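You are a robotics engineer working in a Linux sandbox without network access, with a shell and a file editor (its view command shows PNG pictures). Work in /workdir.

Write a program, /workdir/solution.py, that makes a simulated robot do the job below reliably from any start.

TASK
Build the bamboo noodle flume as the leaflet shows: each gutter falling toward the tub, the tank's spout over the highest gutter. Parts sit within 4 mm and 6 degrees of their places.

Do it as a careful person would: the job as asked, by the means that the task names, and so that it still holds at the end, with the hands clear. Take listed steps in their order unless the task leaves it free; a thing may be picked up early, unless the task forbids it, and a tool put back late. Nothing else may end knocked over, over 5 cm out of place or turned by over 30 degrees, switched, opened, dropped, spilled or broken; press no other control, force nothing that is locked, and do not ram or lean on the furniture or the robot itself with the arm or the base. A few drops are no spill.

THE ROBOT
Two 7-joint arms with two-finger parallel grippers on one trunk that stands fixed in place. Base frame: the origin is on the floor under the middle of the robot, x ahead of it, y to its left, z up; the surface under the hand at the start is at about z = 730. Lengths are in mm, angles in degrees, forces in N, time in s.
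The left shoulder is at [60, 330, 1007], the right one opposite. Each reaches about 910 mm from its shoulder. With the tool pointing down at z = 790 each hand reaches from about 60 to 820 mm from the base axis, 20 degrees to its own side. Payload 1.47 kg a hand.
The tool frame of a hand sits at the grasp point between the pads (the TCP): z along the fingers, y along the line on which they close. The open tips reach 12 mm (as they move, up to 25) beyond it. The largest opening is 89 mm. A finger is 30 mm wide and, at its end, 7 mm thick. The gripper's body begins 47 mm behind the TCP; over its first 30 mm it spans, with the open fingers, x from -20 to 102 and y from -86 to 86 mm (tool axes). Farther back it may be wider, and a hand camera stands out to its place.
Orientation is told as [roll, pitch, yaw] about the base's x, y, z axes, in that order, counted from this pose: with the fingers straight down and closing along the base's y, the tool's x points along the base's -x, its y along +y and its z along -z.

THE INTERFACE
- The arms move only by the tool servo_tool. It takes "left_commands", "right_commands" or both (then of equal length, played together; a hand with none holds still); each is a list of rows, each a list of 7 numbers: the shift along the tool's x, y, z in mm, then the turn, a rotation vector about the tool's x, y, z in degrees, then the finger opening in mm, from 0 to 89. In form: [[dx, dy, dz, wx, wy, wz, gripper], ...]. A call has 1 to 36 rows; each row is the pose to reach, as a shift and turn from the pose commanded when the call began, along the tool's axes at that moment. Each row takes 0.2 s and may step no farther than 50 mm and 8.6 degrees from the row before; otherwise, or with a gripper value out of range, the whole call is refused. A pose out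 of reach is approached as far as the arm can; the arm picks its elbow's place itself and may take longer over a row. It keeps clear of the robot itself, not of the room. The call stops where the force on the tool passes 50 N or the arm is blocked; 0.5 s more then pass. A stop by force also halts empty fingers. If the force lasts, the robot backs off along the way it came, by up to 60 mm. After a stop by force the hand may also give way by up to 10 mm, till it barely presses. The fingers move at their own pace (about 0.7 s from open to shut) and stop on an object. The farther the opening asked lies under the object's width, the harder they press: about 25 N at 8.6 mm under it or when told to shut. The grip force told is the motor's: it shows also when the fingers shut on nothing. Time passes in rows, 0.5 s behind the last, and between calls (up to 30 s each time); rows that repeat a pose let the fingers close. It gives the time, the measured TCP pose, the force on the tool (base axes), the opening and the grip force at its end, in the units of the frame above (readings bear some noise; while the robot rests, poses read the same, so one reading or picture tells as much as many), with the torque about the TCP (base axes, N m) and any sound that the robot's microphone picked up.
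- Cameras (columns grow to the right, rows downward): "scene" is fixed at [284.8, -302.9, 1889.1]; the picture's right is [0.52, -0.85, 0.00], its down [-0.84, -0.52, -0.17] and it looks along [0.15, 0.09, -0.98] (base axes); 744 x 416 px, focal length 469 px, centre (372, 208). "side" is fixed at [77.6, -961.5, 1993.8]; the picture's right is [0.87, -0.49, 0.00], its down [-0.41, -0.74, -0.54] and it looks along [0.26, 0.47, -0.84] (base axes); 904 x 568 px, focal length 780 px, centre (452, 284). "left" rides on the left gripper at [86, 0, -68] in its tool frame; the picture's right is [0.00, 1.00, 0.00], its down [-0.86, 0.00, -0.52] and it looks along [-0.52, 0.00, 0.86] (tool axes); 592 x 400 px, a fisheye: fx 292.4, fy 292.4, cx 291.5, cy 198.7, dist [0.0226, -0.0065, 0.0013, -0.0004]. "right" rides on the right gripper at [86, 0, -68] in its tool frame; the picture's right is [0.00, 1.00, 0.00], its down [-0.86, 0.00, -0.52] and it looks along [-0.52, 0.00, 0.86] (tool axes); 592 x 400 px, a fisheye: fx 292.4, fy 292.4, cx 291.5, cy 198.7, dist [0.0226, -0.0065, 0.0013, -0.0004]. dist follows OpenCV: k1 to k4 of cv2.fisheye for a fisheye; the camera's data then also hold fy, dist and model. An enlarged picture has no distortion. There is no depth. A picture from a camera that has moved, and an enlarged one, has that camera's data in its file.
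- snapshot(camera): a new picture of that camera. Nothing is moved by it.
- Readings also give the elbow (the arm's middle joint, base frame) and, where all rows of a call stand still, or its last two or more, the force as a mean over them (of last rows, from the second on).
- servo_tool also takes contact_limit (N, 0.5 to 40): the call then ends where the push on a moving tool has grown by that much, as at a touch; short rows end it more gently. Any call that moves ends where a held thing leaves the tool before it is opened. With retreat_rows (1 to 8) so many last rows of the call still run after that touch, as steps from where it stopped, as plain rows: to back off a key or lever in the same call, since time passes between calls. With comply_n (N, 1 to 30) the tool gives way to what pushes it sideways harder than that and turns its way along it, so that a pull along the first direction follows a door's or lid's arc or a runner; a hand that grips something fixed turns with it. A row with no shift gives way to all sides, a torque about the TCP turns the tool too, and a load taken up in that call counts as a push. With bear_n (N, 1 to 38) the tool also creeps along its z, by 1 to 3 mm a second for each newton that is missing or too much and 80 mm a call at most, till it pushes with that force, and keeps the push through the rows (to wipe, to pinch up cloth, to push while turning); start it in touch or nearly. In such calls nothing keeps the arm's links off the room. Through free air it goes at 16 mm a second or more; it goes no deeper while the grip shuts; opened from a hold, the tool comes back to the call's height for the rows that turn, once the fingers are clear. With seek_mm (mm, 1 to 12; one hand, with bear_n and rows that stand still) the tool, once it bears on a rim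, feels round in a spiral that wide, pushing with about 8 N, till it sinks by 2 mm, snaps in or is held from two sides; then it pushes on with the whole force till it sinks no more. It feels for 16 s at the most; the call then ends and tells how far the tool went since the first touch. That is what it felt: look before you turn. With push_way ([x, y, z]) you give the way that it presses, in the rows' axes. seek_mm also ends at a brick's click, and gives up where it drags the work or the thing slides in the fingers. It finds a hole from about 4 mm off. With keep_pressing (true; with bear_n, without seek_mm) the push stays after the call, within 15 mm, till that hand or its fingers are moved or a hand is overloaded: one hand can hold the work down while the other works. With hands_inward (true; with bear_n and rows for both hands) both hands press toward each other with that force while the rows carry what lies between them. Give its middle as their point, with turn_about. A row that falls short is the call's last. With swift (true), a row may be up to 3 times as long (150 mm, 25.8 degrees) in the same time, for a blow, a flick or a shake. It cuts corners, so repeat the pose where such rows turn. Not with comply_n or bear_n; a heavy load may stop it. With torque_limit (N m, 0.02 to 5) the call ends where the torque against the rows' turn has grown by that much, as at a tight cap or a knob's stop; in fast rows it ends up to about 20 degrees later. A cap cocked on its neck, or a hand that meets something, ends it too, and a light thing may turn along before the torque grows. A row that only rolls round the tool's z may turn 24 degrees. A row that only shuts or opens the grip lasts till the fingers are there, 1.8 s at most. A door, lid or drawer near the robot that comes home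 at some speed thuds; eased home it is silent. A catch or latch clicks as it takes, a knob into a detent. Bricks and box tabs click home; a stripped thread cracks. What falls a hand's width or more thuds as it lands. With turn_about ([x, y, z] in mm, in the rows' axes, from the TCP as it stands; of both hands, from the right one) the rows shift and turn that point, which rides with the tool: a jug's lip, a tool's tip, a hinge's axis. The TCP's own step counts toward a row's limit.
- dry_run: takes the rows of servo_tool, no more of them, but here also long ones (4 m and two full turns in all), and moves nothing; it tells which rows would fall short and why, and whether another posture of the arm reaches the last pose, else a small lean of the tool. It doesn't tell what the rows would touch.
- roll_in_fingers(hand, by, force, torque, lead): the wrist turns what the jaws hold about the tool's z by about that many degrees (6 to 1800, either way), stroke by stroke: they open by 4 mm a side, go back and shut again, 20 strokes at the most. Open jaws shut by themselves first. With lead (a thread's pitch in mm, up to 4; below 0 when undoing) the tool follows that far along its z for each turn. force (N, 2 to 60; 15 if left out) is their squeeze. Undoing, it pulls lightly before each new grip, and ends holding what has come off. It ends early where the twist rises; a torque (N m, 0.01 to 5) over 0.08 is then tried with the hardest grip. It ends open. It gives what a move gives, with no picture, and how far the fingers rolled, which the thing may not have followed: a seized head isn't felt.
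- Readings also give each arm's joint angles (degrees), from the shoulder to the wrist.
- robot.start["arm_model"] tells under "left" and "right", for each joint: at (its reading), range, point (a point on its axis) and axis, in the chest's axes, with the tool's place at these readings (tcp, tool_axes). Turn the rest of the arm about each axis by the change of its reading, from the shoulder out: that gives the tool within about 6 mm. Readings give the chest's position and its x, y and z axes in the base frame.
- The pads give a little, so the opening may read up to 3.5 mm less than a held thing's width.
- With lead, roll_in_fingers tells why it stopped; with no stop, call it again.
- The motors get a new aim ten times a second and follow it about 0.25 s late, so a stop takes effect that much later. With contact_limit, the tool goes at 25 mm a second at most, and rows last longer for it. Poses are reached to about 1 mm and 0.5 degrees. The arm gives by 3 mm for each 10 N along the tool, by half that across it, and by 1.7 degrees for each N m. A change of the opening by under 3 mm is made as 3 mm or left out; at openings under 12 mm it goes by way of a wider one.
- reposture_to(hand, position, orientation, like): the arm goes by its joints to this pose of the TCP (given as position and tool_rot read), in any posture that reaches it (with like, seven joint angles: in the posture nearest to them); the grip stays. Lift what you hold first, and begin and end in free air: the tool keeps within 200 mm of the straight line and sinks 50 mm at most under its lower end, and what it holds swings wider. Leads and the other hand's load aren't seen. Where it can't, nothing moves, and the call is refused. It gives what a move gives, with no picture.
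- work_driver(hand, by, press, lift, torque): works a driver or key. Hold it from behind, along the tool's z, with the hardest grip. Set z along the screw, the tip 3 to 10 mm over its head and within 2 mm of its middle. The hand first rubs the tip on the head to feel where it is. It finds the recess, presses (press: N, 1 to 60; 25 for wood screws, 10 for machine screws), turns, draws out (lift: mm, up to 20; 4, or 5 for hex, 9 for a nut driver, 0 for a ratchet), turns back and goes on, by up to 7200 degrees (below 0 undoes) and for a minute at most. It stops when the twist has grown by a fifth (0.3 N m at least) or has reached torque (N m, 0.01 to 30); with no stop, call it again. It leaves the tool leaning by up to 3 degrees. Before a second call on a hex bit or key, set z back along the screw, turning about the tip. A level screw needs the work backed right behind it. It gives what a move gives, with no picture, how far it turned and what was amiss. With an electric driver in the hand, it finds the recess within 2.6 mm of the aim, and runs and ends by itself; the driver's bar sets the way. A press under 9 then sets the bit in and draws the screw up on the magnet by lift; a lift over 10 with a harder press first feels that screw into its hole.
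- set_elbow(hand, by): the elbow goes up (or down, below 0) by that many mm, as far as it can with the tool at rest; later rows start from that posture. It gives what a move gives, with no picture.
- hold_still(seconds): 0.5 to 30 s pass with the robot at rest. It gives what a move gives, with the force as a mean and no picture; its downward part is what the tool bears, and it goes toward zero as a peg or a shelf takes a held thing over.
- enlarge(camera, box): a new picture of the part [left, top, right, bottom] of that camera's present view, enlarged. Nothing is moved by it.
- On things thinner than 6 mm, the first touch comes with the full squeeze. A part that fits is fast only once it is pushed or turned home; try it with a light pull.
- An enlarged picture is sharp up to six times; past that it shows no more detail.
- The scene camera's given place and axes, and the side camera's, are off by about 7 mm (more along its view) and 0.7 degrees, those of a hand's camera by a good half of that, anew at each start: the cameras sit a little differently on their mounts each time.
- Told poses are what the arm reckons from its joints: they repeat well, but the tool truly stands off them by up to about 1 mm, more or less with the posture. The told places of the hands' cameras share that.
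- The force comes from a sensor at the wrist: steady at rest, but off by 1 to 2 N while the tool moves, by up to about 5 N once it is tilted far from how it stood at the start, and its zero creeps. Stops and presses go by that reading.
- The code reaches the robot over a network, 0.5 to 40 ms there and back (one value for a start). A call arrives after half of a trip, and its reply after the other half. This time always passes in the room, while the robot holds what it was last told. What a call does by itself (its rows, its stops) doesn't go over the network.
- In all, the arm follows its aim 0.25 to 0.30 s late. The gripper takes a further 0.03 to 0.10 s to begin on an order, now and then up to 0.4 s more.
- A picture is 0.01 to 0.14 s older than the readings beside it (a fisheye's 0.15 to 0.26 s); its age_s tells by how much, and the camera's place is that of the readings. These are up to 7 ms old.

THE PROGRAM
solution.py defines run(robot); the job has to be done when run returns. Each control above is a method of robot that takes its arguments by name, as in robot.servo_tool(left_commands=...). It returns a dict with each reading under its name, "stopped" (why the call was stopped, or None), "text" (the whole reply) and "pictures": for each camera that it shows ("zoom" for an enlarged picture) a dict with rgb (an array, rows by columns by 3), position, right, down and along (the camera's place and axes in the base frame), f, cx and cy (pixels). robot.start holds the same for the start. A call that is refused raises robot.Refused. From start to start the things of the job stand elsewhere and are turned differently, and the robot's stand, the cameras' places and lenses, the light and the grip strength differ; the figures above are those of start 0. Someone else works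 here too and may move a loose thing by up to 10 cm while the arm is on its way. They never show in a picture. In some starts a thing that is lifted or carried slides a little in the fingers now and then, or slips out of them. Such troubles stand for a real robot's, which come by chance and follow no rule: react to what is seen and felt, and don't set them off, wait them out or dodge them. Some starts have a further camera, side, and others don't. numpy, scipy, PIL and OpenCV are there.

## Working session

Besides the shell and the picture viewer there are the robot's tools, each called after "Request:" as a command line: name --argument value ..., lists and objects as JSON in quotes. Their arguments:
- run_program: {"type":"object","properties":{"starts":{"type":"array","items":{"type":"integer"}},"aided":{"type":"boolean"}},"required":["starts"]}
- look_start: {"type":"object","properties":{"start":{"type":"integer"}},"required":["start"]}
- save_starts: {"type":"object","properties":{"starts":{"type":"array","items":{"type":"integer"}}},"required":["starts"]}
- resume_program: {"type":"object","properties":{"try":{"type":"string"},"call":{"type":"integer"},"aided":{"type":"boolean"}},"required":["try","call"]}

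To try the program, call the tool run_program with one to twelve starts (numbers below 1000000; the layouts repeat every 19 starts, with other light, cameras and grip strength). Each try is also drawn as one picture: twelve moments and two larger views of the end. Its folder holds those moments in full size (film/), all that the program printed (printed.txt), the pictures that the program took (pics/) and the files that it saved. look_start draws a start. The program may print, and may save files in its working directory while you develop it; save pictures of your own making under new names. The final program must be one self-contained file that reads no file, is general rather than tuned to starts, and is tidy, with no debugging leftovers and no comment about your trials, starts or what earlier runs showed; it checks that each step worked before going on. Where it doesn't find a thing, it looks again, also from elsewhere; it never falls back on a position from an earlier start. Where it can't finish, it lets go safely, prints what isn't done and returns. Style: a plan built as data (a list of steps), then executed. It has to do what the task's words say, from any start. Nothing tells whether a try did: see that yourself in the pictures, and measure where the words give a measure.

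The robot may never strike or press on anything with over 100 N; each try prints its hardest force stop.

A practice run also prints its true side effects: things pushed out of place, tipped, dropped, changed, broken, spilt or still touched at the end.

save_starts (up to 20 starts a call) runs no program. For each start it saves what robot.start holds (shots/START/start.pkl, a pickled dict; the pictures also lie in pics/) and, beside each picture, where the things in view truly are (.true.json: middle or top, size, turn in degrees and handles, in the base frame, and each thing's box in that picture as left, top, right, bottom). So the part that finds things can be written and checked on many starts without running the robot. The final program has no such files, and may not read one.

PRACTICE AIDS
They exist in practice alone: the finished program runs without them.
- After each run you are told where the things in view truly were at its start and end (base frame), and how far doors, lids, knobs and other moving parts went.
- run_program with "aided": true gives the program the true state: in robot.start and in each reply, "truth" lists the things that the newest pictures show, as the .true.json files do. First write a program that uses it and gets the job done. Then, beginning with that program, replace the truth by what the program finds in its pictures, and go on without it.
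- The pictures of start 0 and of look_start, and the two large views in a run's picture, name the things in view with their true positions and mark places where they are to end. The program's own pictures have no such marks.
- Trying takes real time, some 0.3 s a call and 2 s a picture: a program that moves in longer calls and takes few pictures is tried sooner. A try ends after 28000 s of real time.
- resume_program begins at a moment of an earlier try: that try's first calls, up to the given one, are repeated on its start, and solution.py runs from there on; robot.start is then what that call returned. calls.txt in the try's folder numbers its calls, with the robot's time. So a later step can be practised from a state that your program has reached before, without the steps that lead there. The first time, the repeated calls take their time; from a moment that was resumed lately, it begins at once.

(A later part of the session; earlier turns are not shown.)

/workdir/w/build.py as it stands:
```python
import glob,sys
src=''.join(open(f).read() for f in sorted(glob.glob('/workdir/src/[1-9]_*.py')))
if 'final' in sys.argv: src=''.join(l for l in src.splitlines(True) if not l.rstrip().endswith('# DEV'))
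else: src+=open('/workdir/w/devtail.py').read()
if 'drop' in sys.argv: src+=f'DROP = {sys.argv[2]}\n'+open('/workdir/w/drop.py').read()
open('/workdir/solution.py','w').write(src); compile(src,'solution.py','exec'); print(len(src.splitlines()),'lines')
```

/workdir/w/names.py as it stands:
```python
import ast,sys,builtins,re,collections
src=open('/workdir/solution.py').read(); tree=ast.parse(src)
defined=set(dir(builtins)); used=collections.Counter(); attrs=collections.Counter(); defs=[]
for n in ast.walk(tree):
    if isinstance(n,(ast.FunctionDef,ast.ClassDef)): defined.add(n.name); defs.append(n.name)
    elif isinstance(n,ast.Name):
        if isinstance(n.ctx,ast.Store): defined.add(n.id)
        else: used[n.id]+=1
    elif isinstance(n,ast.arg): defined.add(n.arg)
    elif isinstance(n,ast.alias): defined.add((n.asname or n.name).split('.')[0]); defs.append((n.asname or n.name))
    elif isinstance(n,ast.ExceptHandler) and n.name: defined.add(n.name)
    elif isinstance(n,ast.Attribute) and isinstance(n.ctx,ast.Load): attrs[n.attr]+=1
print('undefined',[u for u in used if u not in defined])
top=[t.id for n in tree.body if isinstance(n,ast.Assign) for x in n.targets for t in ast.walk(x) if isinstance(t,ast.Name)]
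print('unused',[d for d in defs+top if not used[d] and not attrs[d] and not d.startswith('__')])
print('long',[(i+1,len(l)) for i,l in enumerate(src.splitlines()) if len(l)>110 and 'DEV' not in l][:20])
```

```bash
cd /workdir; cat src/2_vision.py
```

```text
# ---------------------------------------------------------------------------------------------
# Seeing
# ---------------------------------------------------------------------------------------------

# Colours as logarithms relative to the table top: (brightness, red - green, green - blue),
# then the spread of each.
COLOURS = {
    "table": ((-0.15, 0.00, -0.01), (0.40, 0.03, 0.055)),
    "wood": ((-0.55, 0.35, 0.29), (0.30, 0.06, 0.06)),
    "pale": ((-0.30, 0.03, 0.26), (0.25, 0.035, 0.07)),
    "green": ((-1.00, -0.20, 0.62), (0.35, 0.09, 0.20)),
    "olive": ((-1.55, 0.06, 0.33), (0.40, 0.05, 0.10)),
    "dark": ((-2.00, 0.10, 0.02), (0.60, 0.13, 0.12)),
    "red": ((-1.30, 0.80, 0.10), (0.50, 0.22, 0.10)),
    "straw": ((-0.85, 0.25, 0.52), (0.30, 0.05, 0.08)),
    "birch": ((-0.25, 0.13, 0.20), (0.25, 0.035, 0.05)),
    "blue": ((-0.70, -0.30, -0.45), (0.50, 0.18, 0.20)),
}


class View:
    """A picture of a hand camera, whole or enlarged. The mount, which all views of that camera
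    share, corrects the place that the picture tells."""

    def __init__(self, picture, tool, gap, mount):
        self.picture, self.tool, self.mount = picture, tool, mount
        self.told = Pose(picture["position"],
                         np.transpose([picture[k] for k in ("right", "down", "along")]))
        self.rgb = cv2.GaussianBlur(np.asarray(picture["rgb"], np.float32), (0, 0), 0.8)
        light = cv2.GaussianBlur(self.rgb.mean(2), (0, 0), 6)[..., None] + 40
        self.slopes = [cv2.Sobel(self.rgb, -1, *d, ksize=3) / (8 * light) for d in ((1, 0), (0, 1))]
        rows, columns = np.indices(self.rgb.shape[:2])
        right, down = (columns - picture["cx"]) / picture["f"], (rows - picture["cy"]) / picture["f"]
        self.free = np.pad(np.ones(np.subtract(rows.shape, 12), bool), 6)
        if "dist" in picture:                       # the gripper's body fills the lowest rows
            self.free &= (down < 0.555) & (np.hypot(right, down) < 1.09)
        else:
            self.free &= down < 0.64
        self.free = self.without(*[tool.out(p) for p in finger_parts(round(gap))]).free

    @property
    def camera(self):
        return self.told * Pose(self.mount[:3], turn(self.mount[3:]))

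    def project(self, points):
        q, pic = self.camera.into(points), self.picture
        centre = [pic["cx"] - 0.5, pic["cy"] - 0.5]
        if "dist" not in pic:
            return q[..., :2] / q[..., 2:].clip(5) * pic["f"] + centre
        r = np.hypot(q[..., 0], q[..., 1]) + 1e-9
        a = np.arctan2(r, q[..., 2])
        stretch = a * np.polyval([*pic["dist"][::-1], 1.0], a * a) / r
        return q[..., :2] * stretch[..., None] * [pic["f"], pic["fy"]] + centre

    def without(self, *bodies):
        """The same view with what these clouds of points cover left out."""
        covered = np.zeros(self.free.shape, np.uint8)
        for points in bodies:
            hull = cv2.convexHull(np.rint(self.project(points)).astype(np.int32))
            cv2.fillConvexPoly(covered, hull, 1)
        view, rim = copy.copy(self), 2 * int(2 + self.picture["f"] / 200) + 1
        view.free = self.free & (cv2.dilate(covered, np.ones((rim, rim), np.uint8)) == 0)
        return view

    def pixels(self, points):
        """The flat pixel index of each point, and whether the picture shows that pixel."""
        height, width = self.free.shape
        u, v = np.moveaxis(np.rint(self.project(points)).astype(int), -1, 0)
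        index = v.clip(0, height - 1) * width + u.clip(0, width - 1)
        return index, self.free.ravel()[index]

    @cached_property
    def colours(self):
        """For each pixel, the likelihood of each of the COLOURS."""
        logs = np.log(self.rgb + 10).reshape(-1, 3)
        tints = logs @ np.array([[1 / 3, 1, 0], [1 / 3, -1, 1], [1 / 3, 0, -1]], np.float32)
        index, shown = self.pixels(lattice([250, -900, TABLE], [950, 500, TABLE], 10))
        top = tints[np.unique(index[shown])]
        if len(top) < 100:
            top = tints[self.free.ravel()]
        top = top[top[:, 0] > np.percentile(top[:, 0], 90) - 0.5]
        white = np.array([np.median(top[:, 0]), 0.02, 0.10])
        for width in (0.16, 0.08, 0.05):
            near = np.linalg.norm(top[:, 1:] - white[1:], axis=1) < width
            white = np.median(top[near], 0) if near.sum() > 20 else white
        tints -= white.astype(np.float32)
        odds = np.stack([np.exp(-0.5 * (((tints - mean) / spread) ** 2).sum(1)) / np.prod(spread)
                         for mean, spread in np.float32(list(COLOURS.values()))], -1)
        return odds / (odds.sum(1, keepdims=True) + 1.0)


class Field:
    """The colours that several views see on level planes over a patch of the table."""

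    STEP, LAYER, PAD = 4.0, 8.0, 82

    def __init__(self, views, lo, hi):
        self.views, self.lo, self.hi = views, lo, hi
        axes = [np.arange(a, b, self.STEP) for a, b in zip(lo, hi)]
        self.spots = np.stack(np.meshgrid(*axes, indexing="ij"), -1)
        self.layers, self.planes = {}, {}

    def layer(self, level):
        if level not in self.layers:
            points = np.insert(self.spots, 2, TABLE + level * self.LAYER, -1)
            total = np.zeros((*points.shape[:2], len(COLOURS)), np.float32)
            weights = np.full(points.shape[:2], 1e-9, np.float32)
            for view in self.views:
                distance = np.linalg.norm(points - view.camera.p, axis=-1)
                near = distance < 700
                index, shown = view.pixels(points[near])
                weight = np.float32(shown * (300 / distance[near].clip(200)) ** 4)
                total[near] += view.colours[index] * weight[:, None]
                weights[near] += weight
            self.layers[level] = total / weights[..., None]
        return self.layers[level]

    def plane(self, colours, z):
        key = colours, round(z / self.LAYER)
        if key not in self.planes:
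            channels = [list(COLOURS).index(c) for c in colours]
            self.planes[key] = np.pad(self.layer(key[1])[..., channels].sum(-1), self.PAD)
        return self.planes[key]

    def score(self, marks, stance):
        """For each spot, how well a thing's marks match if it is there in that stance."""
        rows, columns = self.spots.shape[:2]
        total = np.zeros((rows, columns), np.float32)
        for colours, weight, points in marks:
            for x, y, z in stance.out(points).tolist():
                i, j = self.PAD + round(x / self.STEP), self.PAD + round(y / self.STEP)
                total += weight / len(points) * self.plane(colours, z)[i:i + rows, j:j + columns]
        return total

    def search(self, marks, stances, count):
        """The best few poses for a thing with these marks, as (score, pose), the best first."""
        best = np.full(self.spots.shape[:2], -np.inf, np.float32)
        which = np.zeros(best.shape, int)
        for k, stance in enumerate(stances):
            score = self.score(marks, stance)
            which[score > best] = k
            best = np.maximum(best, score)
        found = []
        for _ in range(count):
            at = np.unravel_index(best.argmax(), best.shape)
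            found.append((best[at], stances[which[at]].shifted([*self.spots[at], TABLE])))
            best[np.linalg.norm(self.spots - self.spots[at], axis=-1) < 24] = -np.inf
        return found

    def search_upright(self, shape, count):
        step = np.clip(np.degrees(8 / shape.radius), 2, 10)
        stances = [Pose(R=spin(angle)) for angle in np.arange(0, shape.period or 1, step)]
        return self.search(shape.marks, stances, count)

    def search_fallen(self, shape, levels, count):
        """The same for a part in any attitude, with its lowest point at one of the levels."""
        if shape.name == "gutter":
            attitudes = [turn(pitch * EY) @ turn(roll * EX)
                         for pitch in (-18, 0, 18) for roll in range(0, 360, 36)]
        else:
            attitudes = [turn(tilt * EY) @ spin(angle) for tilt in range(0, 181, 15)
                         for angle in range(30, shape.period or 31, 60)]
        found = []
        for R in attitudes:
            rest = shape.at_rest(R)
            stances = [Pose(level * EZ, spin(a)) * rest for level in levels for a in range(0, 360, 9)]
            found += self.search(shape.marks_when_turned(R), stances, 2)
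        return sorted(found, key=lambda result: -result[0])[:count]


class Trace:
    """How strong an edge a view shows at each offset across each point of a thing's outline."""

    def __init__(self, view, thing, relief, reach):
        eye, pose = view.camera.p, thing.pose
        points, tangents = thing.shape.outline(pose.into(eye))
        points, tangents = pose.out(points), tangents @ pose.R.T
        keep = view.pixels(points)[1] & (np.linalg.norm(points - eye, axis=1) < 560)
        keep &= np.linalg.norm(np.cross(unit(points - eye), tangents), axis=1) > 0.2
        keep[keep] = ~relief.hides(points[keep], eye)
        self.points, tangents = points[keep], tangents[keep]
        self.across = unit(np.cross(self.points - eye, tangents))
        self.offsets = np.linspace(-reach, reach, 49)
        self.response, self.sigma = np.zeros((0, 49)), np.zeros(0)
        if keep.any():
            at = view.project(self.points)
            normal = unit(view.project(self.points + tangents) - at)[:, ::-1] * [1, -1]
            scale = ((view.project(self.points + self.across) - at) * normal).sum(1)
            where = np.float32(at[:, None] + (normal * scale[:, None])[:, None] * self.offsets[:, None])
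            change = sum(cv2.remap(slope, where, None, cv2.INTER_CUBIC) * normal[:, k, None, None]
                         for k, slope in enumerate(view.slopes))
            grey = change.mean(-1, keepdims=True)
            self.response = np.linalg.norm(grey + 2.5 * (change - grey), axis=-1)
            self.sigma = np.hypot(0.15, 0.3 / scale)

    def rates(self, about):
        """How far each point moves across the outline for a shift (mm) and a turn (degrees)."""
        return np.hstack([self.across, np.radians(np.cross(self.points - about, self.across))])

    def edges(self, expected, width):
        """The offset of the edge near the expected one at each point, and the weight it merits."""
        r, step = self.response, self.offsets[1] - self.offsets[0]
        width = np.maximum(width, 3 * self.sigma)[:, None]
        peak = (r[:, 1:-1] >= r[:, :-2]) & (r[:, 1:-1] > r[:, 2:])
        miss = (self.offsets[1:-1] - np.reshape(expected, (-1, 1))) / width
        merit = peak * r[:, 1:-1] * np.exp(-0.5 * miss ** 2)
        k, rows = merit.argmax(1) + 1, np.arange(len(r))
        before, at, after = r[rows, k - 1], r[rows, k], r[rows, k + 1]
        fraction = np.clip(0.5 * (before - after) / (before - 2 * at + after - 1e-9), -0.5, 0.5)
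        return self.offsets[k] + step * fraction, np.clip(merit.max(1) / 0.04 - 0.3, 0, 1)


def best_motion(traces, rates):
    """Tries motions with each component in -1..1; returns that which lays most points on edges."""
    response = np.vstack([t.response for t in traces])
    response = response / (response + 0.05)
    offsets, rng = traces[0].offsets, np.random.default_rng(0)
    rows, leaders = np.arange(len(response)), np.zeros((1, rates.shape[1]))
    for spread, blur in ((1, 2.5), (0.35, 1.5), (0.12, 0.7), (0.04, 0.5)):
        smooth = gaussian_filter1d(response, blur, axis=1)
        smooth[:, [0, -1]] = 0
        trials = leaders[rng.integers(len(leaders), size=900)]
        trials = np.vstack([leaders, trials + rng.uniform(-spread, spread, trials.shape)])
        k = np.rint((trials @ rates.T - offsets[0]) / (offsets[1] - offsets[0])).astype(int)
        merit = smooth[rows, k.clip(0, len(offsets) - 1)].sum(1) - 1.5 * (trials ** 2).sum(1)
        leaders = trials[np.argsort(-merit)[:10]]
    return leaders[0]


def robust_solve(rates, offsets, weights, sigma, start, stiffness):
    """Least squares that gives little weight to far-off offsets and is drawn lightly to zero."""
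    x = start
    for _ in range(6):
        w = weights / sigma ** 2 / (1 + ((rates @ x - offsets) / (2 * sigma)) ** 2)
        x = np.linalg.solve(rates.T * w @ rates + np.diag(stiffness + 0 * x), rates.T @ (w * offsets))
    return x


def motions(shifts=(), turns=()):
    """The ways that a fit may move a thing: shifts (mm) and turns (degrees) at their largest."""
    return np.array([[*v, 0, 0, 0] for v in shifts] + [[0, 0, 0, *v] for v in turns], float)


def sliding(shape, reach=7.0):
    """The motions of a thing that stands on the table."""
    swing = min(10.0, np.degrees(reach / shape.radius))
    return motions([reach * EX, reach * EY], [swing * EZ] if shape.period else [])


def tumbling(shape, R, reach=7.0):
    """The motions of a thing in the attitude R that rests on who knows what."""
    arms = shape.cloud - shape.height / 2 * EZ
    turns = [R[:, k] * min(20.0, np.degrees(reach / np.linalg.norm(np.delete(arms, k, 1), axis=1).max()))
             for k in range(3 if shape.period else 2)]
    return motions(reach * np.diag([1, 1, 1.5]), turns)


def fit(thing, views, relief, ways, reach, about, least):
    """Moves the thing so that its outline lies on the pictures' edges.

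    Returns the share of the outline that then has an edge (0 if fewer than the least number of its
    points are in sight), and the evidence: by how much the outline with an edge outweighs that without.
    """
    about = thing.middle if about is None else about
    for stage, width in enumerate((1.2, 0.7, 0.5)):
        traces = [Trace(view, thing, relief, 3.5 if stage else reach) for view in views]
        traces = [t for t in traces if len(t.points)]
        if sum(len(t.points) for t in traces) < least:
            return 0.0, -np.inf
        parts = [t.rates(about) @ ways.T for t in traces]
        rates, sigma = np.vstack(parts), np.concatenate([t.sigma for t in traces])
        x = np.zeros(len(ways)) if stage else best_motion(traces, rates)
        offsets, weights = np.hstack([t.edges(part @ x, width) for t, part in zip(traces, parts)])
        x = robust_solve(rates, offsets, weights, sigma, x, 4.0)
        thing.pose = thing.pose.turned(turn(x @ ways[:, 3:]), about).shifted(x @ ways[:, :3])
    on_edge = weights * (np.abs(rates @ x - offsets) < 0.3 + 2.5 * sigma)
    return float(np.average(on_edge, weights=1 / sigma)), float(((on_edge - 0.4) / sigma).sum())


def best_fit(kind, starts, views, relief, ways, reach=6.0, about=None, least=14):
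    """Fits a thing from each of several poses, of which the first is the likeliest; returns the
    quality and the thing for the fit with the most evidence."""
    things = [Thing(kind, start) for start in starts]
    qualities, evidence = np.transpose([fit(t, views, relief, ways, reach, about, least) for t in things])
    evidence[0] *= 1.05
    return qualities[evidence.argmax()], things[evidence.argmax()]


def fit_tumbled(thing, starts, views, relief):
    """Fits a thing, free to move every way, from those of the poses that aren't sunk in the table."""
    starts = [pose for pose in starts if Thing(thing.kind, pose).hull[:, 2].min() > TABLE - 12]
    return best_fit(thing.kind, starts or [thing.pose], views, relief, tumbling(thing.shape, thing.pose.R), 8)


def fit_lookalikes(thing, views, relief):
    for any_way in (thing.tilt > 15 or thing.kind == "tank", False):
        quality, thing = fit_tumbled(thing, thing.shape.lookalikes(thing.pose, any_way), views, relief)
    return quality, thing


def fit_from_afar(thing, views, relief):
    """Fits a thing again and again from poses that are scattered widely round the best one so far."""
    rng = np.random.default_rng(0)
    for _ in range(8):
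        scatter = motions(14 * np.eye(3), [70 * thing.axis, *6 * np.eye(3)])
        starts = [thing.pose.turned(turn(x[3:]), thing.middle).shifted(x[:3])
                  for x in rng.uniform(-1, 1, (80, len(scatter))) @ scatter]
        _, thing = fit_tumbled(thing, [thing.pose, *starts], views, relief)
    return fit_lookalikes(thing, views, relief)


def share_in_sight(thing, view, relief):
    """The share of a thing's outline in a view that no other thing hides."""
    clear, whole = (len(Trace(view, thing, others, 1.0).points) for others in (relief, Relief([])))
    return clear / max(whole, 1)


def shows_spin(thing, view, relief):
    """Whether a view has edges at enough of those points of an outline that a spin would move."""
    trace = Trace(view, thing, relief, 3.5)
    telling = np.abs(trace.rates(thing.middle)[:, 3:] @ thing.pose.R[:, 2]) > 0.3
    offsets, weights = trace.edges(0.0, 0.5)
    return weights[telling & (np.abs(offsets) < 0.8)].sum() > 7


def calibrate(mount, views, pose, relief):
    """Corrects a camera's mount by its views of the board; returns the board's pose as it sees it.

    In the first rounds each view is matched to the board on its own, within a wide reach.
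    """
    board, ways = Thing("board", pose), motions([EX, EY], [EZ])
    stiffness = np.array([0.01, 0.01, 0.01, 1, 1, 1, 30, 30, 30])
    for reach, width in ((14, 1.5), (8, 1.5), (0, 1.2), (0, 0.7), (0, 0.5)):
        blocks, found, sigmas = [], [], []
        for view in views:
            trace = Trace(view, board, relief, 4.0 + 1.2 * reach)
            if len(trace.points) < 80:
                continue
            expected = 0.0
            if reach:
                free = trace.rates(trace.points.mean(0)) @ motions(reach * np.eye(3), [reach / 8 * EZ]).T
                expected = free @ best_motion([trace], free)
            by_mount = -trace.rates(view.camera.p) @ np.kron(np.eye(2), view.camera.R)
            blocks.append(np.hstack([trace.rates(board.middle) @ ways.T, by_mount]))
            found.append(trace.edges(expected, width))
            sigmas.append(trace.sigma * (3 if reach else 1))
        if not blocks:
            break
        rates, (offsets, weights) = np.vstack(blocks), np.hstack(found)
        x = np.linalg.solve(rates.T * weights @ rates + np.diag(stiffness), rates.T @ (weights * offsets))
        x = robust_solve(rates, offsets, weights, np.concatenate(sigmas), x, stiffness)
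        board.pose = board.pose.turned(spin(x[2]), board.middle).shifted([x[0], x[1], 0])
        mount += x[3:]
    return board.pose


def presence(thing, view, relief):
    """The share of the thing's own colours that shows at its place; None if that is out of sight."""
    shares = []
    for colours, weight, points in thing.marks:
        if weight > 0 and "table" not in colours:
            points = thing.pose.out(points)
            index, shown = view.pixels(points)
            shown &= np.linalg.norm(points - view.camera.p, axis=1) < 480
            shown &= unit(view.camera.p - points)[:, 2] > 0.6
            shown &= ~relief.hides(points, view.camera.p)
            if shown.mean() < 0.7:
                return None
            channels = [list(COLOURS).index(c) for c in colours]
            shares.append(view.colours[index[shown]][:, channels].sum(1).mean())
    return max(shares)
```

```bash
cd /workdir; cat src/3_world.py; cat w/t34.py; cat w/devtail.py; ls runs
```

```text
# ---------------------------------------------------------------------------------------------
# What is where
# ---------------------------------------------------------------------------------------------

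POSTS = ("tank post", "long post", "medium post", "short post")
FITTINGS = ("board", "rack", "leaflet", "carton")
STOCK = Counter({**dict.fromkeys(SHAPES, 1), "cup": 2, "gutter": 3, **dict.fromkeys(POSTS[1:], 2)})


class World:
    def __init__(self):
        self.things = []
        self.footholds = []                         # spots where parts were seen to stand
        self.last_seen = {}                         # kind: where a part of it went missing

    @property
    def board(self):
        return next((t for t in self.things if t.kind == "board"), None)

    def relief(self, *without):
        return Relief([t for t in self.things if t not in without])

    def loose(self, kind=None):
        return [t for t in self.things
                if t.seat is None and t.kind not in FITTINGS and kind in (None, t.kind)]

    def missing(self):
        return STOCK - Counter(t.kind for t in self.things)

    def forget(self, thing):
        self.things.remove(thing)
        self.last_seen[thing.kind] = thing.middle

    def set_board(self, pose):
        self.board.pose = pose
        for thing in self.things:
            if thing.seat is not None:
                thing.pose = pose * thing.seat

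    def strays(self):
        """The loose parts that lie on the board, the highest first."""
        board = Relief([self.board])
        return sorted((t for t in self.loose() if board.under(t.hull).max() > TABLE), key=lambda t: -t.top)

    def neighbours(self, things):
        """The other loose parts that are close to these, the closest first."""
        points = np.vstack([np.full(3, np.inf), *[t.hull[::5] for t in things]])[:, :2]
        gaps = {t: cdist(t.hull[::5, :2], points).min() for t in self.loose() if t not in things}
        return sorted((t for t in gaps if gaps[t] < 50), key=gaps.get)

    def is_taken(self, thing):
        """Whether known things fill the room that this one would need."""
        cells, heights = thing.cells()
        tops = self.relief().top[cells]
        if thing.tilt > 15:
            return np.mean(np.abs(tops - heights) < 8) > 0.4
        return np.mean(tops > thing.pose.p[2] + BOARD_TOP - HOLE_FLOOR + 3) > 0.3

    def is_covered(self, thing):
        cells, heights = thing.cells()
        return np.mean(self.relief(thing, self.board).top[cells] > heights) > 0.5

    def could_rest(self, thing):
        """Whether it touches the table or known things so that they would bear it."""
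        hull, middle = thing.hull, thing.middle
        contacts = np.float32(hull[hull[:, 2] < self.relief(thing).under(hull, 4) + 7, :2])
        return (len(contacts) > 0 and middle[2] > TABLE + 8
                and cv2.pointPolygonTest(cv2.convexHull(contacts), tuple(middle[:2]), True) > -15)

    def supports(self, kind, pose):
        """The heights that a thing of that kind may stand at, at the place of this pose."""
        fittings = Relief([t for t in self.things if t.kind in FITTINGS])
        if kind in FITTINGS or fittings.under(pose.p, 8) <= TABLE:
            return [TABLE]
        return [TABLE, TABLE + BOARD_TOP, TABLE + (HOLE_FLOOR if kind in POSTS else RECESS_FLOOR)]

    def examine(self, kind, pose, fallen, views, relief):
        """Fits a thing of that kind near a rough pose; returns the fit's quality and the thing.

        Posts differ only in length, so an upright one may turn out to be of another kind.
        """
        shape = SHAPES[kind]
        if not len(shape.edges):
            return 0.6, Thing(kind, pose)
        views = sorted(views, key=lambda v: np.linalg.norm((v.camera.p - pose.p)[:2]))[:7]
        for kinds in ([kind], POSTS if kind in POSTS and not fallen else [kind]):
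            if fallen:
                starts, ways = [pose], tumbling(shape, pose.R, 8)
            else:
                starts, ways = [pose.at_height(z) for z in self.supports(kind, pose)], sliding(shape)
            starts = [other for start in starts for other in shape.lookalikes(start)]
            quality, thing = max((best_fit(k, starts, views, relief, ways, 10, least=50) for k in kinds),
                                 key=lambda result: result[0])
            if quality < (0.2 if fallen else 0.3):
                break
            pose = thing.pose
        return quality, thing

    def guesses(self, kind, field, fallen_too):
        """Rough (score, pose, whether fallen) for the missing things of a kind, by their colours."""
        shape, spare = SHAPES[kind], 5 if kind in POSTS else 0 if kind in FITTINGS else 2
        found = [(*result, False) for result in field.search_upright(shape, self.missing()[kind] + spare)]
        if fallen_too and kind not in FITTINGS:
            alike = [t.hull for t in self.things
                     if t.kind not in FITTINGS and set(t.shape.colours) & set(shape.colours)]
            rest = Field([view.without(*alike) for view in field.views], field.lo, field.hi)
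            built = max([t.top - TABLE for t in self.things if t.seat], default=0)
            levels = [0, BOARD_TOP, *np.arange(45, built, 30)]
            found += [(*result, True) for result in rest.search_fallen(shape, levels, 16)]
            if shape.colours == self.board.shape.colours:
                spots = self.board.pose.out(lattice([-290, -65, 0], [290, 65, 0], 16))
                inside = ((field.lo < spots[:, :2]) & (spots[:, :2] < field.hi)).all(1)
                found += [(0.6, Pose(spot), False) for spot in spots[inside]]
        return [guess for guess in found if guess[0] > 0.4]

    def candidates(self, kinds, field, fallen_too):
        """Things that may be the missing ones of these kinds, the likeliest first."""
        relief, found = self.relief(), []
        for kind in filter(self.missing().get, kinds):
            for score, pose, fallen in self.guesses(kind, field, fallen_too):
                quality, thing = self.examine(kind, pose, fallen, field.views, relief)
                if fallen_too and score * quality > 0.38: note("  guess", score, quality, fallen, thing, self.could_rest(thing))  # DEV
                if score * quality > (0.2 if kind in FITTINGS else 0.38):
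                    if not fallen or self.could_rest(thing):
                        found.append((quality + 0.3 * score - 0.1 * fallen, thing))
        return [thing for _, thing in sorted(found, key=lambda candidate: -candidate[0])]

    def discover(self, views, lo=WORK_LO, hi=WORK_HI, kinds=tuple(SHAPES), fallen_too=False):
        """Adds the missing things that the views show in a patch of the table, and yields each."""
        field = Field(views, np.maximum(lo, WORK_LO), np.minimum(hi, WORK_HI))
        for group in [(k,) for k in kinds if k not in POSTS] + [[k for k in kinds if k in POSTS]]:
            for thing in self.candidates(group, field, fallen_too):
                if self.missing()[thing.kind] and (thing.kind in FITTINGS or not self.is_taken(thing)):
                    self.things.append(thing)
                    note("found", thing)  # DEV
                    yield thing

    def take_stock(self, views, kinds=tuple(SHAPES)):
        """Adds the things that stand on the table, and notes where the parts among them stand."""
        self.footholds += [t.pose.p[:2] for t in self.discover(views, kinds=kinds) if t.kind not in FITTINGS]

    def forget_absent(self, view):
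        """Drops the loose parts that a view doesn't show at their places; returns them."""
        absent = []
        for thing in self.loose():
            if np.linalg.norm(thing.middle - view.camera.p) < 480:
                share = presence(thing, view, self.relief(thing))
                if share is not None and share < 0.4:
                    note("absent", thing, share)  # DEV
                    absent.append(thing)
                    self.forget(thing)
        return absent

    def resting_places(self, thing, R=np.eye(3)):
        """Free poses for a thing in an attitude, between the spots where parts have stood. Fallen
        parts are given more room, as they are harder to take."""
        hull, relief = cv2.convexHull(np.float32(self.footholds)), self.relief(thing)
        fallen = Relief([t for t in self.loose() if t.tilt > 15 and t is not thing])
        spots = [p for p in lattice(WORK_LO, WORK_HI, 20) if cv2.pointPolygonTest(hull, tuple(p), True) > 5]
        angles = range(0, 360, 45 if R[2, 2] < 0.9 else 90 if thing.shape.period else 360)
        rest, used = thing.shape.at_rest(R), []
        for spot in sorted(spots, key=lambda p: np.linalg.norm(p - [450, 0])):
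            if all(np.linalg.norm(spot - other) > 55 for other in used):
                for angle in angles:
                    pose = Pose([*spot, TABLE], spin(angle)) * rest
                    points = pose.out(thing.shape.cloud[::11])
                    if max(relief.under(points, 20).max(), fallen.under(points, 60).max()) <= TABLE:
                        used.append(spot)
                        yield pose
from fin import *
f=Fin('027_start102'); w=world_from(f,'/tmp/w102.pkl',[s.name for s in STEPS[:11]])
g=w.loose('gutter')[0]; g.pose=Pose(*pickle.load(open('/tmp/g102.pkl','rb')))
job=hands(f); job.world=w
st=STEPS[11]; goal=w.board.pose*Pose(st.seat)
t0=time.time(); p=job.choose([g],goal,[]); print(time.time()-t0)
if p: print(p.cost,p.hand.side,p.grip,fmt(g.pose*p.grasp),fmt(Thing('gutter',p.goal)),p.direct)


import pickle as _pk, time as _tm, traceback as _tb
_LOG = open("log.txt", "w")
_N = [0]
def _fmt(x):
    if isinstance(x, Thing): return f"<{x.kind} {_fmt(x.pose.p)} y{bearing(x.pose.R[:,0]):.1f} t{angle_between(x.pose.R[:,2],EZ):.0f}>"
    if isinstance(x, Pose):
        a = Rotation.from_matrix(x.R @ FINGERS_DOWN).as_euler("ZXY", degrees=True)
        return f"({x.p[0]:.0f},{x.p[1]:.0f},{x.p[2]:.0f} h{a[0]:.0f} l{-a[2]:.0f} r{a[1]:.0f})"
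    if isinstance(x, np.ndarray): return "[" + " ".join(f"{v:.1f}" for v in x) + "]"
    if isinstance(x, (float, np.floating)): return f"{x:.2f}"
    return str(x)
def note(*a): print(f"{_N[0]:4d}", *map(_fmt, a), file=_LOG, flush=True)
class _Rec:
    def __init__(s, r):
        s.r = r; s.start = r.start; s.Refused = r.Refused; s.f = open("rec.pkl", "wb"); s.save("start", {}, r.start)
    def save(s, name, kw, reply):
        slim = dict(reply)
        if slim.get("pictures"): slim["pictures"] = {k: {a: b for a, b in p.items() if a != "rgb"} for k, p in slim["pictures"].items()}
        _pk.dump((name, kw, slim), s.f); s.f.flush()
    def __getattr__(s, name):
        def call(**kw):
            _N[0] += 1
            try: reply = getattr(s.r, name)(**kw)
            except s.Refused as e:
                note("REFUSED", name, e); s.save(name, kw, {"refused": str(e)}); raise
            s.save(name, kw, reply)
            extra = [l for l in reply["text"].split("\n") if not l.startswith(("left_", "right_", "chest", "clock", "left joints", "right joints", "stops so far"))]
            if name != "snapshot" and extra and (name != "hold_still" or len(extra) > 1): note("  robot:", " | ".join(extra)[:230])
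            return reply
        return call
_run = run
def run(robot):
    t = _tm.time(); c = _tm.process_time()
    try: _run(_Rec(robot))
    except Exception:
        note(_tb.format_exc()); print(_tb.format_exc()[-400:])
    note("real", _tm.time() - t, "cpu", _tm.process_time() - c)
002_start0
003_start0
004_start0
005_start0
006_start0
007_start0
007_start2
008_start0
009_start10
009_start11
009_start12
009_start15
009_start17
009_start18
009_start3
009_start9
010_start0
010_start2
010_start3
010_start9
011_start0
011_start2
012_start0
012_start12
012_start15
012_start2
012_start3
012_start9
013_start1
013_start4
013_start5
013_start6
013_start7
013_start8
014_start10
014_start11
014_start13
014_start14
014_start16
014_start17
015_start29
015_start30
015_start32
015_start33
015_start35
015_start36
015_start37
016_start48
016_start49
016_start51
016_start52
016_start54
016_start56
017_start52
017_start57
017_start58
017_start59
017_start60
017_start61
018_start61
019_start61
020_start62
020_start63
020_start64
020_start65
020_start66
020_start67
020_start68
020_start69
020_start70
020_start71
020_start72
020_start73
021_start74
021_start75
022_start75
022_start76
022_start77
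022_start78
022_start79
022_start80
023_start81
023_start82
023_start83
023_start84
023_start85
023_start88
024_start86
024_start87
024_start89
024_start90
024_start91
024_start92
025_start90
025_start92
026_start93
026_start94
026_start95
026_start96
026_start97
026_start98
027_start100
027_start101
027_start102
027_start103
027_start107
027_start99
```

```bash
cd /workdir; cat src/1_shapes.py
```

```text
"""Builds the bamboo noodle flume that the leaflet shows.

The hand cameras survey the table and are calibrated on the holes of the board. The parts are
then put in place one by one in the leaflet's order (see STEPS). Each part is looked at right
before it is taken, again in the fingers over its place, and once more after it has been let go.
Lengths are in mm, angles in degrees, and places in the robot's base frame unless said otherwise.
"""
import copy
import itertools
from collections import Counter, namedtuple
from functools import cached_property, lru_cache

import cv2
import numpy as np
from scipy.ndimage import gaussian_filter1d
from scipy.spatial.distance import cdist
from scipy.spatial.transform import Rotation

TABLE = 730.0
WORK_LO, WORK_HI = np.array([170.0, -1000.0]), np.array([1060.0, 620.0])
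EX, EY, EZ = np.eye(3)


# ---------------------------------------------------------------------------------------------
# Geometry
# ---------------------------------------------------------------------------------------------

def turn(vector):
    return Rotation.from_rotvec(np.asarray(vector, float), degrees=True).as_matrix()


def spin(angle):
    return turn(angle * EZ)


def unit(v):
    v = np.asarray(v, float)
    return v / (np.linalg.norm(v, axis=-1, keepdims=True) + 1e-12)


def wrap(angle):
    return (angle + 180.0) % 360.0 - 180.0


def bearing(v):
    return float(np.degrees(np.arctan2(v[1], v[0])))


def angle_between(a, b):
    return float(np.degrees(np.arccos(np.clip(unit(a) @ unit(b), -1, 1))))


def spaced(a, b, step):
    """Points from a to b, no farther apart than step."""
    a, b = np.asarray(a, float), np.asarray(b, float)
    return np.linspace(a, b, int(np.ceil(np.linalg.norm(b - a) / step)) + 1)


def lattice(lo, hi, step):
    axes = [spaced(a, b, step) for a, b in zip(lo, hi)]
    return np.stack(np.meshgrid(*axes, indexing="ij"), -1).reshape(-1, len(axes))


def box_skin(lo, hi, step):
    points = lattice(lo, hi, step)
    return points[(np.isclose(points, lo) | np.isclose(points, hi)).any(1)]


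def rays(count, start=0.0, sweep=360.0):
    a = np.radians(start + sweep * (np.arange(count) + 0.5) / count)
    return np.stack([np.cos(a), np.sin(a), 0 * a], -1)


def ring(radius, z, count=12):
    return radius * rays(count) + z * EZ


class Pose:
    def __init__(self, p=(0, 0, 0), R=np.eye(3)):
        self.p, self.R = np.array(p, float), np.array(R, float)

    def __mul__(self, other):
        return Pose(self.out(other.p), self.R @ other.R)

    def inverse(self):
        return Pose(-self.p @ self.R, self.R.T)

    def out(self, points):
        return np.asarray(points) @ self.R.T + self.p

    def into(self, points):
        return (np.asarray(points) - self.p) @ self.R

    def shifted(self, by):
        return Pose(self.p + by, self.R)

    def at_height(self, z):
        return Pose([*self.p[:2], z], self.R)

    def turned(self, R, about):
        return Pose(about + R @ (self.p - about), R @ self.R)


# ---------------------------------------------------------------------------------------------
# The things of the job
# ---------------------------------------------------------------------------------------------

class Shape:
    """A kind of thing in its own frame: the origin is under its middle, z is up.

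    cloud: points of its surface; edges: rows of point, tangent and the normals of the two faces
    that meet there; cones: round walls, whose outline depends on the viewer; marks: groups of
    points that have (weight above 0) or lack (below 0) some colours, to find the thing by when it
    stands upright; colours: those that show when it has fallen; period: the turn that repeats its
    looks, 0 if it is round; peg: the length of a thin peg on its top.
    """

    def __init__(self, name, colours, period=0, peg=0.0):
        self.name, self.colours, self.period, self.peg = name, tuple(colours.split()), period, peg
        self.cloud, self.edges = np.zeros((0, 3)), np.zeros((0, 4, 3))
        self.cones, self.marks = [], []

    @property
    def height(self):
        return self.cloud[:, 2].max()

    @property
    def radius(self):
        return np.hypot(*self.cloud[:, :2].T).max()

    def add_surface(self, points):
        self.cloud = np.vstack([self.cloud, points])

    def add_edge(self, *columns):
        self.edges = np.vstack([self.edges, np.stack(np.broadcast_arrays(*columns), 1)])

    def add_line(self, a, b, face, other_face, step=4):
        self.add_edge(spaced(a, b, step)[1:-1], unit(np.subtract(b, a)), face, other_face)

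    def add_hole(self, x, y, z, radius):
        out = rays(int(12 + radius))
        self.add_edge(radius * out + [x, y, z], np.cross(EZ, out), EZ, EZ)

    def add_lathe(self, profile, rims=(), walls=(), frame=Pose()):
        """A body of revolution; the (radius, z) profile runs from the bottom up its outside."""
        profile = np.array(profile, float)
        slopes = unit(np.diff(profile, axis=0))
        for a, b in zip(profile, profile[1:]):
            for r, z in spaced(a, b, 1.4):
                self.add_surface(frame.out(ring(r, z, int(4.5 * r) + 1)))
        for i in rims:
            r, z = profile[i]
            out = rays(int(14 + 1.4 * r))
            faces = [dz * out - dr * EZ for dr, dz in slopes[i - 1:i + 1]]
            self.add_edge(frame.out(r * out + z * EZ),
                          *[v @ frame.R.T for v in (np.cross(EZ, out), *faces)])
        self.cones += [(frame, *profile[i], *profile[i + 1], 0 * EX) for i in walls]

    def add_block(self, length, width, height):
        x, y = length / 2, width / 2
        self.add_surface(lattice([-x, -y, height], [x, y, height], 1.4))
        corners = np.array([[-x, -y, height], [x, -y, height], [x, y, height], [-x, y, height]])
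        for a, b in zip(corners, np.roll(corners, -1, 0)):
            self.add_line(a, b, EZ, EZ, step=8)

    def add_mark(self, colours, weight, *points):
        self.marks.append((tuple(colours.split()), weight, np.vstack(points)))

    def at_rest(self, R):
        """Its pose in an attitude, with its middle over the origin and its lowest point at z = 0."""
        return Pose([*-R[:2, 2] * self.height / 2, -(self.cloud @ R[2]).min()], R)

    def marks_when_turned(self, R):
        """Marks for any attitude: its colours within its outline from above, and none around."""
        points = self.cloud @ R.T
        corner = points[:, :2].min(0) - 15
        top = np.full((70, 70), -999, np.float32)
        np.maximum.at(top, tuple(np.rint((points[:, :2] - corner) / 3).astype(int).T), points[:, 2])
        narrow, wide, wider = (op(top, np.ones((k, k), np.uint8))
                               for op, k in ((cv2.erode, 3), (cv2.dilate, 3), (cv2.dilate, 5)))
        marks = []
        for weight, where, z in ((1, narrow > -999, top), (-1, (wide == -999) & (wider > -999), wider)):
            spots = np.c_[corner + 3 * np.argwhere(where), z[where]]
            marks.append((self.colours, weight, np.random.default_rng(0).permutation(spots)[:32] @ R))
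        return marks

    def outline(self, eye):
        """The edge points that face an eye, and their tangents."""
        sight = unit(eye - self.edges[:, 0])
        facing = np.einsum("nfk,nk->nf", self.edges[:, 2:], sight).max(1) > 0.12
        points, tangents = [self.edges[facing, 0]], [self.edges[facing, 1]]
        for frame, r0, z0, r1, z1, open_side in self.cones:
            seen_from = frame.into(eye)
            cosine = (r0 + (r1 - r0) / (z1 - z0) * (seen_from[2] - z0)) / np.hypot(*seen_from[:2])
            if abs(cosine) < 0.85:
                for side in (-1, 1):
                    out = spin(bearing(seen_from) + side * np.degrees(np.arccos(cosine)))[:, 0]
                    if out @ open_side <= 0:
                        a, b = frame.out([r0 * out + z0 * EZ, r1 * out + z1 * EZ])
                        points.append(spaced(a, b, 3)[1:-1])
                        tangents.append(np.broadcast_to(unit(b - a), points[-1].shape))
        points, tangents = np.vstack(points), np.vstack(tangents)
        in_sight = ~self.hides(points, eye)
        return points[in_sight], tangents[in_sight]

    def hides(self, points, eye):
        """Which of the points lie behind its own round walls."""
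        hidden = np.zeros(len(points), bool)
        on_the_way = points + np.arange(2.0, 110.0, 3.0)[:, None, None] * unit(eye - points)
        for frame, r0, z0, r1, z1, open_side in self.cones:
            q = frame.into(on_the_way)
            inside = np.hypot(q[..., 0], q[..., 1]) < np.interp(q[..., 2], [z0, z1], [r0, r1]) - 0.8
            beside = (q[..., 2] > z0) & (q[..., 2] < z1) & (q @ open_side <= 0)
            hidden |= ((inside[1:] != inside[:-1]) & beside[1:] & beside[:-1]).any(0)
        return hidden

    def lookalikes(self, pose, any_way=False):
        """The pose, and those others in which it shows much the same outline; with any_way also
        those in which it is upside down or has its spout elsewhere."""
        spins = {0: [0], 180: [0, 180], 360: range(0, 360, 12) if any_way else [0]}[self.period]
        flips = [0, 180] if any_way and self.period != 180 else [0]
        return [pose * Pose().turned(turn(flip * EX) @ spin(angle), (self.height - self.peg) / 2 * EZ)
                for flip in flips for angle in spins]


BOARD_TOP, HOLE_FLOOR, RECESS_FLOOR, PEG = 20.0, 7.0, 13.0, 11.0
FLUME_Y, CUP_Y = 23.1, -43.9
POST_XS = (159.0, 79.0, 19.0, -61.0, -121.0, -201.0, -275.2)       # from the tub to the tank
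TUB_X, CUP_XS = 240.0, (49.0, -91.0)
GUTTER_FRAME = Pose([0, 0, 38.1], turn(4.0 * EY))                  # the trough's axis; x falls
GUTTER_TWIN = GUTTER_FRAME * Pose(R=spin(180)) * GUTTER_FRAME.inverse()     # only the feet differ


def make_post(name, length):
    shape, cap, node = Shape(name, "green pale", peg=PEG), length - PEG, 0.62 * (length - 3)
    shape.add_lathe([(0, 0), (12, 0), (14, 3), (14, node - 2.5), (14, node + 2.5), (14, cap), (6, cap),
                     (6, length - 3), (4, length), (0, length)], rims=(2, 3, 4, 5, 8), walls=(2, 4, 6))
    shape.add_mark("pale", 0.7, ring(7, cap + 3, 8))
    shape.add_mark("pale", -0.7, ring(22, cap + 3))
    shape.add_mark("pale green", 0.5, spaced([0, 0, 22], [0, 0, cap - 8], 8))
    shape.add_mark("pale green", -0.5, [0, 0, length + 16], [0, 0, length + 24])
    return shape


def make_gutter():
    shape, frame, half = Shape("gutter", "green pale olive", 180), GUTTER_FRAME, 80.0
    arc = rays(44, 180, 180)[:, [2, 0, 1]]
    for x in spaced(-half, half, 1.4):
        shape.add_surface(frame.out(np.vstack([22 * arc, 18 * arc]) + x * EX))
    for x in (-40, 40):
        shape.add_lathe([(0, 0), (12, 0), (12, 15 - x / 15)], rims=(1,), walls=(1,), frame=Pose(x * EX))
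    shape.cones.append((frame * Pose(R=turn(90 * EY)), 21.7, -half, 21.7, half, -EX))
    along, arc = frame.R[:, 0], arc[1::3]
    for side, (radius, facing) in itertools.product((-1, 1), ((21.7, 1), (18, -1))):
        shape.add_line(*frame.out([[x, radius * side, 0] for x in (-half, half)]), EZ, EZ)
        shape.add_edge(frame.out(radius * arc + side * half * EX), np.cross(EX, arc) @ frame.R.T,
                       side * along, facing * arc @ frame.R.T)
        shape.add_line(*frame.out([[facing * half, y * side, 0] for y in (18, 22)]), EZ, EZ, 0.8)
    shape.add_mark("pale", 1, lattice([-72, -10, 36], [72, 10, 36], 20))
    shape.add_mark("pale", -0.6, lattice([-66, -32, 36], [66, 32, 36], 64))
    shape.add_mark("pale", -0.4, [-90, 0, 36], [90, 0, 36])
    return shape


def make_tank():
    shape = Shape("tank", "green pale olive", 360)
    shape.add_lathe([(0, 0), (27, 0), (27, 14), (27, 18), (27, 80), (22.4, 80), (22.4, 20), (0, 20)],
                    rims=(1, 2, 3, 4, 5), walls=(1, 2, 3))
    shape.add_lathe([(0, 0), (5, 0), (5, 29.4), (0, 29.4)], rims=(2,), walls=(1,),
                    frame=Pose([27, 0, 32.4], turn(99 * EY)))
    shape.add_mark("olive dark", 0.7, ring(14, 80))
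    shape.add_mark("olive dark", -0.7, ring(34, 80))
    shape.add_mark("pale green", 0.3, ring(25, 80), ring(25, 64))
    shape.add_mark("pale green", 0.3, spaced([36, 0, 31], [54, 0, 28], 6))
    shape.add_mark("pale green", -0.3, [[46, y, 29] for y in (-14, 14)])
    return shape


def make_lid():
    shape = Shape("lid", "wood")
    shape.add_lathe([(0, 0), (19.5, 0), (21, 7), (28, 7), (28, 11.5), (26, 13), (8.7, 13), (8.7, 25),
                     (6.5, 27), (0, 27)], rims=(3, 4, 7))
    shape.add_mark("wood", 1, ring(20, 14), ring(8, 14, 4))
    shape.add_mark("wood", -1, ring(37, 14))
    return shape


def make_vessel(name, outside, inside, foot, rim, height, wall, floor, rims=(1, 2)):
    shape = Shape(name, outside)
    shape.add_lathe([(0, 0), (foot, 0), (rim, height), (rim - wall, height), (foot - wall, floor),
                     (0, floor)], rims, walls=(1,))
    shape.add_mark(inside, 1, ring(rim - 11, height, 16), ring(rim / 3, height, 6))
    shape.add_mark(inside, -1, ring(rim + 8, height, 16))
    return shape


def make_cup():
    shape = make_vessel("cup", "red", "dark", 22.5, 28, 55, 3, 4, rims=(1, 2, 3))
    shape.add_mark("red", 0.6, ring(26, 55), ring(25, 40))
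    return shape


def make_board():
    shape = Shape("board", "wood", 360)
    shape.add_block(610, 160, BOARD_TOP)
    for x, y, radius in ([(x, FLUME_Y, 14.1) for x in POST_XS] + [(TUB_X, FLUME_Y, 47.4)]
                         + [(x, CUP_Y, 24.3) for x in CUP_XS]):
        shape.add_hole(x, y, BOARD_TOP, radius)
    shape.add_mark("wood", 0.6, lattice([-295, -70, 20], [295, 70, 20], 150))
    shape.add_mark("wood", -0.6, lattice([-280, -90, 20], [280, 90, 20], 190),
                   [[x, y, 20] for x in (-315, 315) for y in (-50, 50)])
    shape.add_mark("wood", -0.4, [[x, FLUME_Y, 20] for x in POST_XS])
    shape.add_mark("wood", 0.4, [[x, -FLUME_Y + 10, 20] for x in POST_XS])
    return shape


def make_rack():
    shape = Shape("rack", "dark", 180)
    shape.add_block(390, 46, 20)
    inside = lattice([-188, -16, 20], [188, 16, 20], 33)
    shape.add_mark("dark", 0.6, inside)
    shape.add_mark("table", -0.4, inside)
    shape.add_mark("table", 0.4, lattice([-180, -36, 20], [180, 36, 20], 72))
    shape.add_mark("dark", 0.2, [[x, y, 20] for x in (-188, 188) for y in (-14, 14)])
    shape.add_mark("dark", -0.3, [[x, y, 20] for x in (-205, 205) for y in (-14, 14)])
    return shape


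def make_carton():
    shape = Shape("carton", "blue", 180)
    shape.add_block(200, 116, 40)
    shape.add_mark("blue", 1, lattice([-92, -50, 40], [92, 50, 40], 50))
    shape.add_mark("blue", -1, box_skin([-110, -68], [110, 68], 50) @ np.eye(2, 3) + 40 * EZ)
    return shape


def make_leaflet():
    """A card that leans back along x; it is found by the pictures in its lowest row."""
    shape, face = Shape("leaflet", "table", 360), Pose(R=turn(29.5 * EY))
    shape.add_surface(face.out(lattice([0, -212, 0], [0, 212, 305], 1.4)))
    shape.add_surface(lattice([150, -212, 250], [200, 212, 250], 1.4))

    def printed(y0, z0, y1, z1):
        return face.out(spaced([0, y0, z0], [0, y1, z1], 12))

    pictures = printed(-190, 36, -80, 36), printed(-190, 56, -80, 56), printed(-40, 25, 50, 40)
    paper = (printed(-190, 18, -80, 18), printed(-190, 72, -80, 72), printed(-208, 30, -208, 60),
             printed(-65, 50, -40, 70), printed(0, 10, 60, 15))
    shape.add_mark("wood dark red olive green straw", 0.5, *pictures)
    shape.add_mark("table", -0.5, *pictures)
    shape.add_mark("table", 0.5, *paper)
    return shape


SHAPES = {shape.name: shape for shape in (
    make_board(), make_rack(), make_leaflet(), make_carton(),
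    make_vessel("tub", "birch", "birch", 43.5, 55, 36.3, 4.5, 5),
    make_vessel("basket", "straw", "straw", 35, 49, 41.8, 3, 3),
    make_cup(), make_lid(), make_tank(), make_gutter(),
    make_post("tank post", 160), make_post("long post", 128),
    make_post("medium post", 96), make_post("short post", 64))}


class Thing:
    def __init__(self, kind, pose):
        self.kind, self.shape, self.pose = kind, SHAPES[kind], pose
        self.drawn = None
        self.seat = None                            # its pose on the board, once it is in place

    @property
    def middle(self):
        return self.pose.out(self.shape.height / 2 * EZ)

    @property
    def axis(self):
        """The direction of its length."""
        return self.pose.R[:, 0 if self.kind == "gutter" else 2]

    @property
    def tilt(self):
        return angle_between(self.pose.R[:, 2], EZ)

    @property
    def ends_in_doubt(self):
        """A gutter's high end can be told from its low end only where it stands level."""
        return self.kind == "gutter" and self.tilt > 2.5

    @property
    def flat_attitude(self):
        """The nearest attitude in which its length is level."""
        return turn(np.degrees(np.arcsin(self.axis[2])) * unit(np.cross(EZ, self.axis))) @ self.pose.R

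    @property
    def top(self):
        return self.hull[:, 2].max()

    @property
    def marks(self):
        return self.shape.marks if self.tilt < 15 else self.shape.marks_when_turned(self.pose.R)

    @property
    def hull(self):
        """Enough points of its surface to bound it."""
        return self.pose.out(self.shape.cloud[::7])

    def cells(self):
        """The cells of the relief that the thing covers, and its height in each."""
        if self.drawn is None or self.drawn[0] is not self.pose:
            points = self.pose.out(self.shape.cloud)
            points = points[np.argsort(-points[:, 2])]
            cells, first = np.unique(Relief.cell(points), return_index=True)
            self.drawn = self.pose, cells, points[first, 2].astype(np.float32)
        return self.drawn[1:]


class Relief:
    """The height of the highest thing over each spot of the table."""

    STEP, LO, SIZE = 2.0, np.array([-100.0, -1200.0]), (700, 1050)

    def __init__(self, things):
        self.top = np.full(self.SIZE[0] * self.SIZE[1], TABLE, np.float32)
        for thing in things:
            cells, heights = thing.cells()
            self.top[cells] = np.maximum(self.top[cells], heights)
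        self.widened = {0: self.top}

    @classmethod
    def cell(cls, points):
        i = np.clip((points[..., :2] - cls.LO) / cls.STEP, 0, np.subtract(cls.SIZE, 1)).astype(int)
        return i[..., 0] * cls.SIZE[1] + i[..., 1]

    def under(self, points, margin=0):
        """The highest height within the margin around each point."""
        if margin not in self.widened:
            size = 2 * int(margin / self.STEP) + 1
            disc = cv2.getStructuringElement(cv2.MORPH_ELLIPSE, (size, size))
            self.widened[margin] = cv2.dilate(self.top.reshape(self.SIZE), disc).ravel()
        return self.widened[margin][self.cell(points)]

    def hides(self, points, eye):
        lengths = np.arange(2.0, 330.0, 3.0)[:, None, None]
        on_the_way = points + lengths * unit(eye - points)
        near = lengths[..., 0] < np.linalg.norm(eye - points, axis=1)
        return (near & (self.under(on_the_way) > on_the_way[..., 2] + 1)).any(0)


# ---------------------------------------------------------------------------------------------
# The gripper, in the tool's frame
# ---------------------------------------------------------------------------------------------

def tip_length(gap):
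    return float(np.interp(gap, [0, 28, 45, 60, 89], [24.5, 24, 22.3, 20, 12]))


@lru_cache(maxsize=None)
def finger_parts(gap):
    """Points on the pads, the fingers' backs and the links that carry them."""
    tip, y = tip_length(gap), gap / 2
    elbow = np.array([np.interp(gap, [5, 28, 60, 89], v)
                      for v in ([0, 0, 0, 0], [55, 65, 77, 86], [-41, -47, -57, -70])])
    knuckle = np.array([0, y + 15, tip - 44])
    one_side = (box_skin([-15, y, tip - 38], [15, y + 7, tip], 7.5),
                box_skin([-9, y + 7, tip - 48], [9, y + 15, tip - 8], 9),
                np.vstack([spaced(a + x * EX, b + x * EX, 7) for x in (-1, 0, 1) for a, b, x in (
                    (knuckle, elbow, 8 * x), (elbow, np.array([0, 45, -95]), 8 * x),
                    (knuckle - 12 * EY, np.array([0, 20, -65]), 14 * x))]))
    return [part * [1, side, 1] for side in (-1, 1) for part in one_side]


GRIPPER_BODY = np.vstack([
    box_skin([-22, -53, -78], [30, 53, -48], 11), box_skin([-38, -53, -160], [38, 53, -78], 14),
    box_skin([72, -15, -102], [110, 15, -62], 10), box_skin([37, -15, -130], [85, 15, -102], 14),
    box_skin([-57, -25, -124], [-30, 25, -78], 14),
    *[ring(46, z, 16) for z in range(-290, -150, 20)]])
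```

```bash
cd /workdir/w; time python3 t34.py; cd ..; python3 w/build.py final; python3 w/names.py; cp -r src w/src_v9
```

```text
0.8519728183746338
16.499581814799466 right Grip(anchor=array([-0.29, 21.36, 33.96]), depth=27, slope=51, width=np.float64(10.672232961102925), play=5, leans=(-30, -15, 0, 15, 30), cost=9.25, overhang=inf) (555,-215,790 h87 l-14 r7) <gutter [446.9 -600.0 730.0] y180.0 t0> False
2060 lines
undefined []
unused ['run']
long [(1379, 112)]
real	0m1.138s
user	0m1.368s
sys	0m0.080s
```

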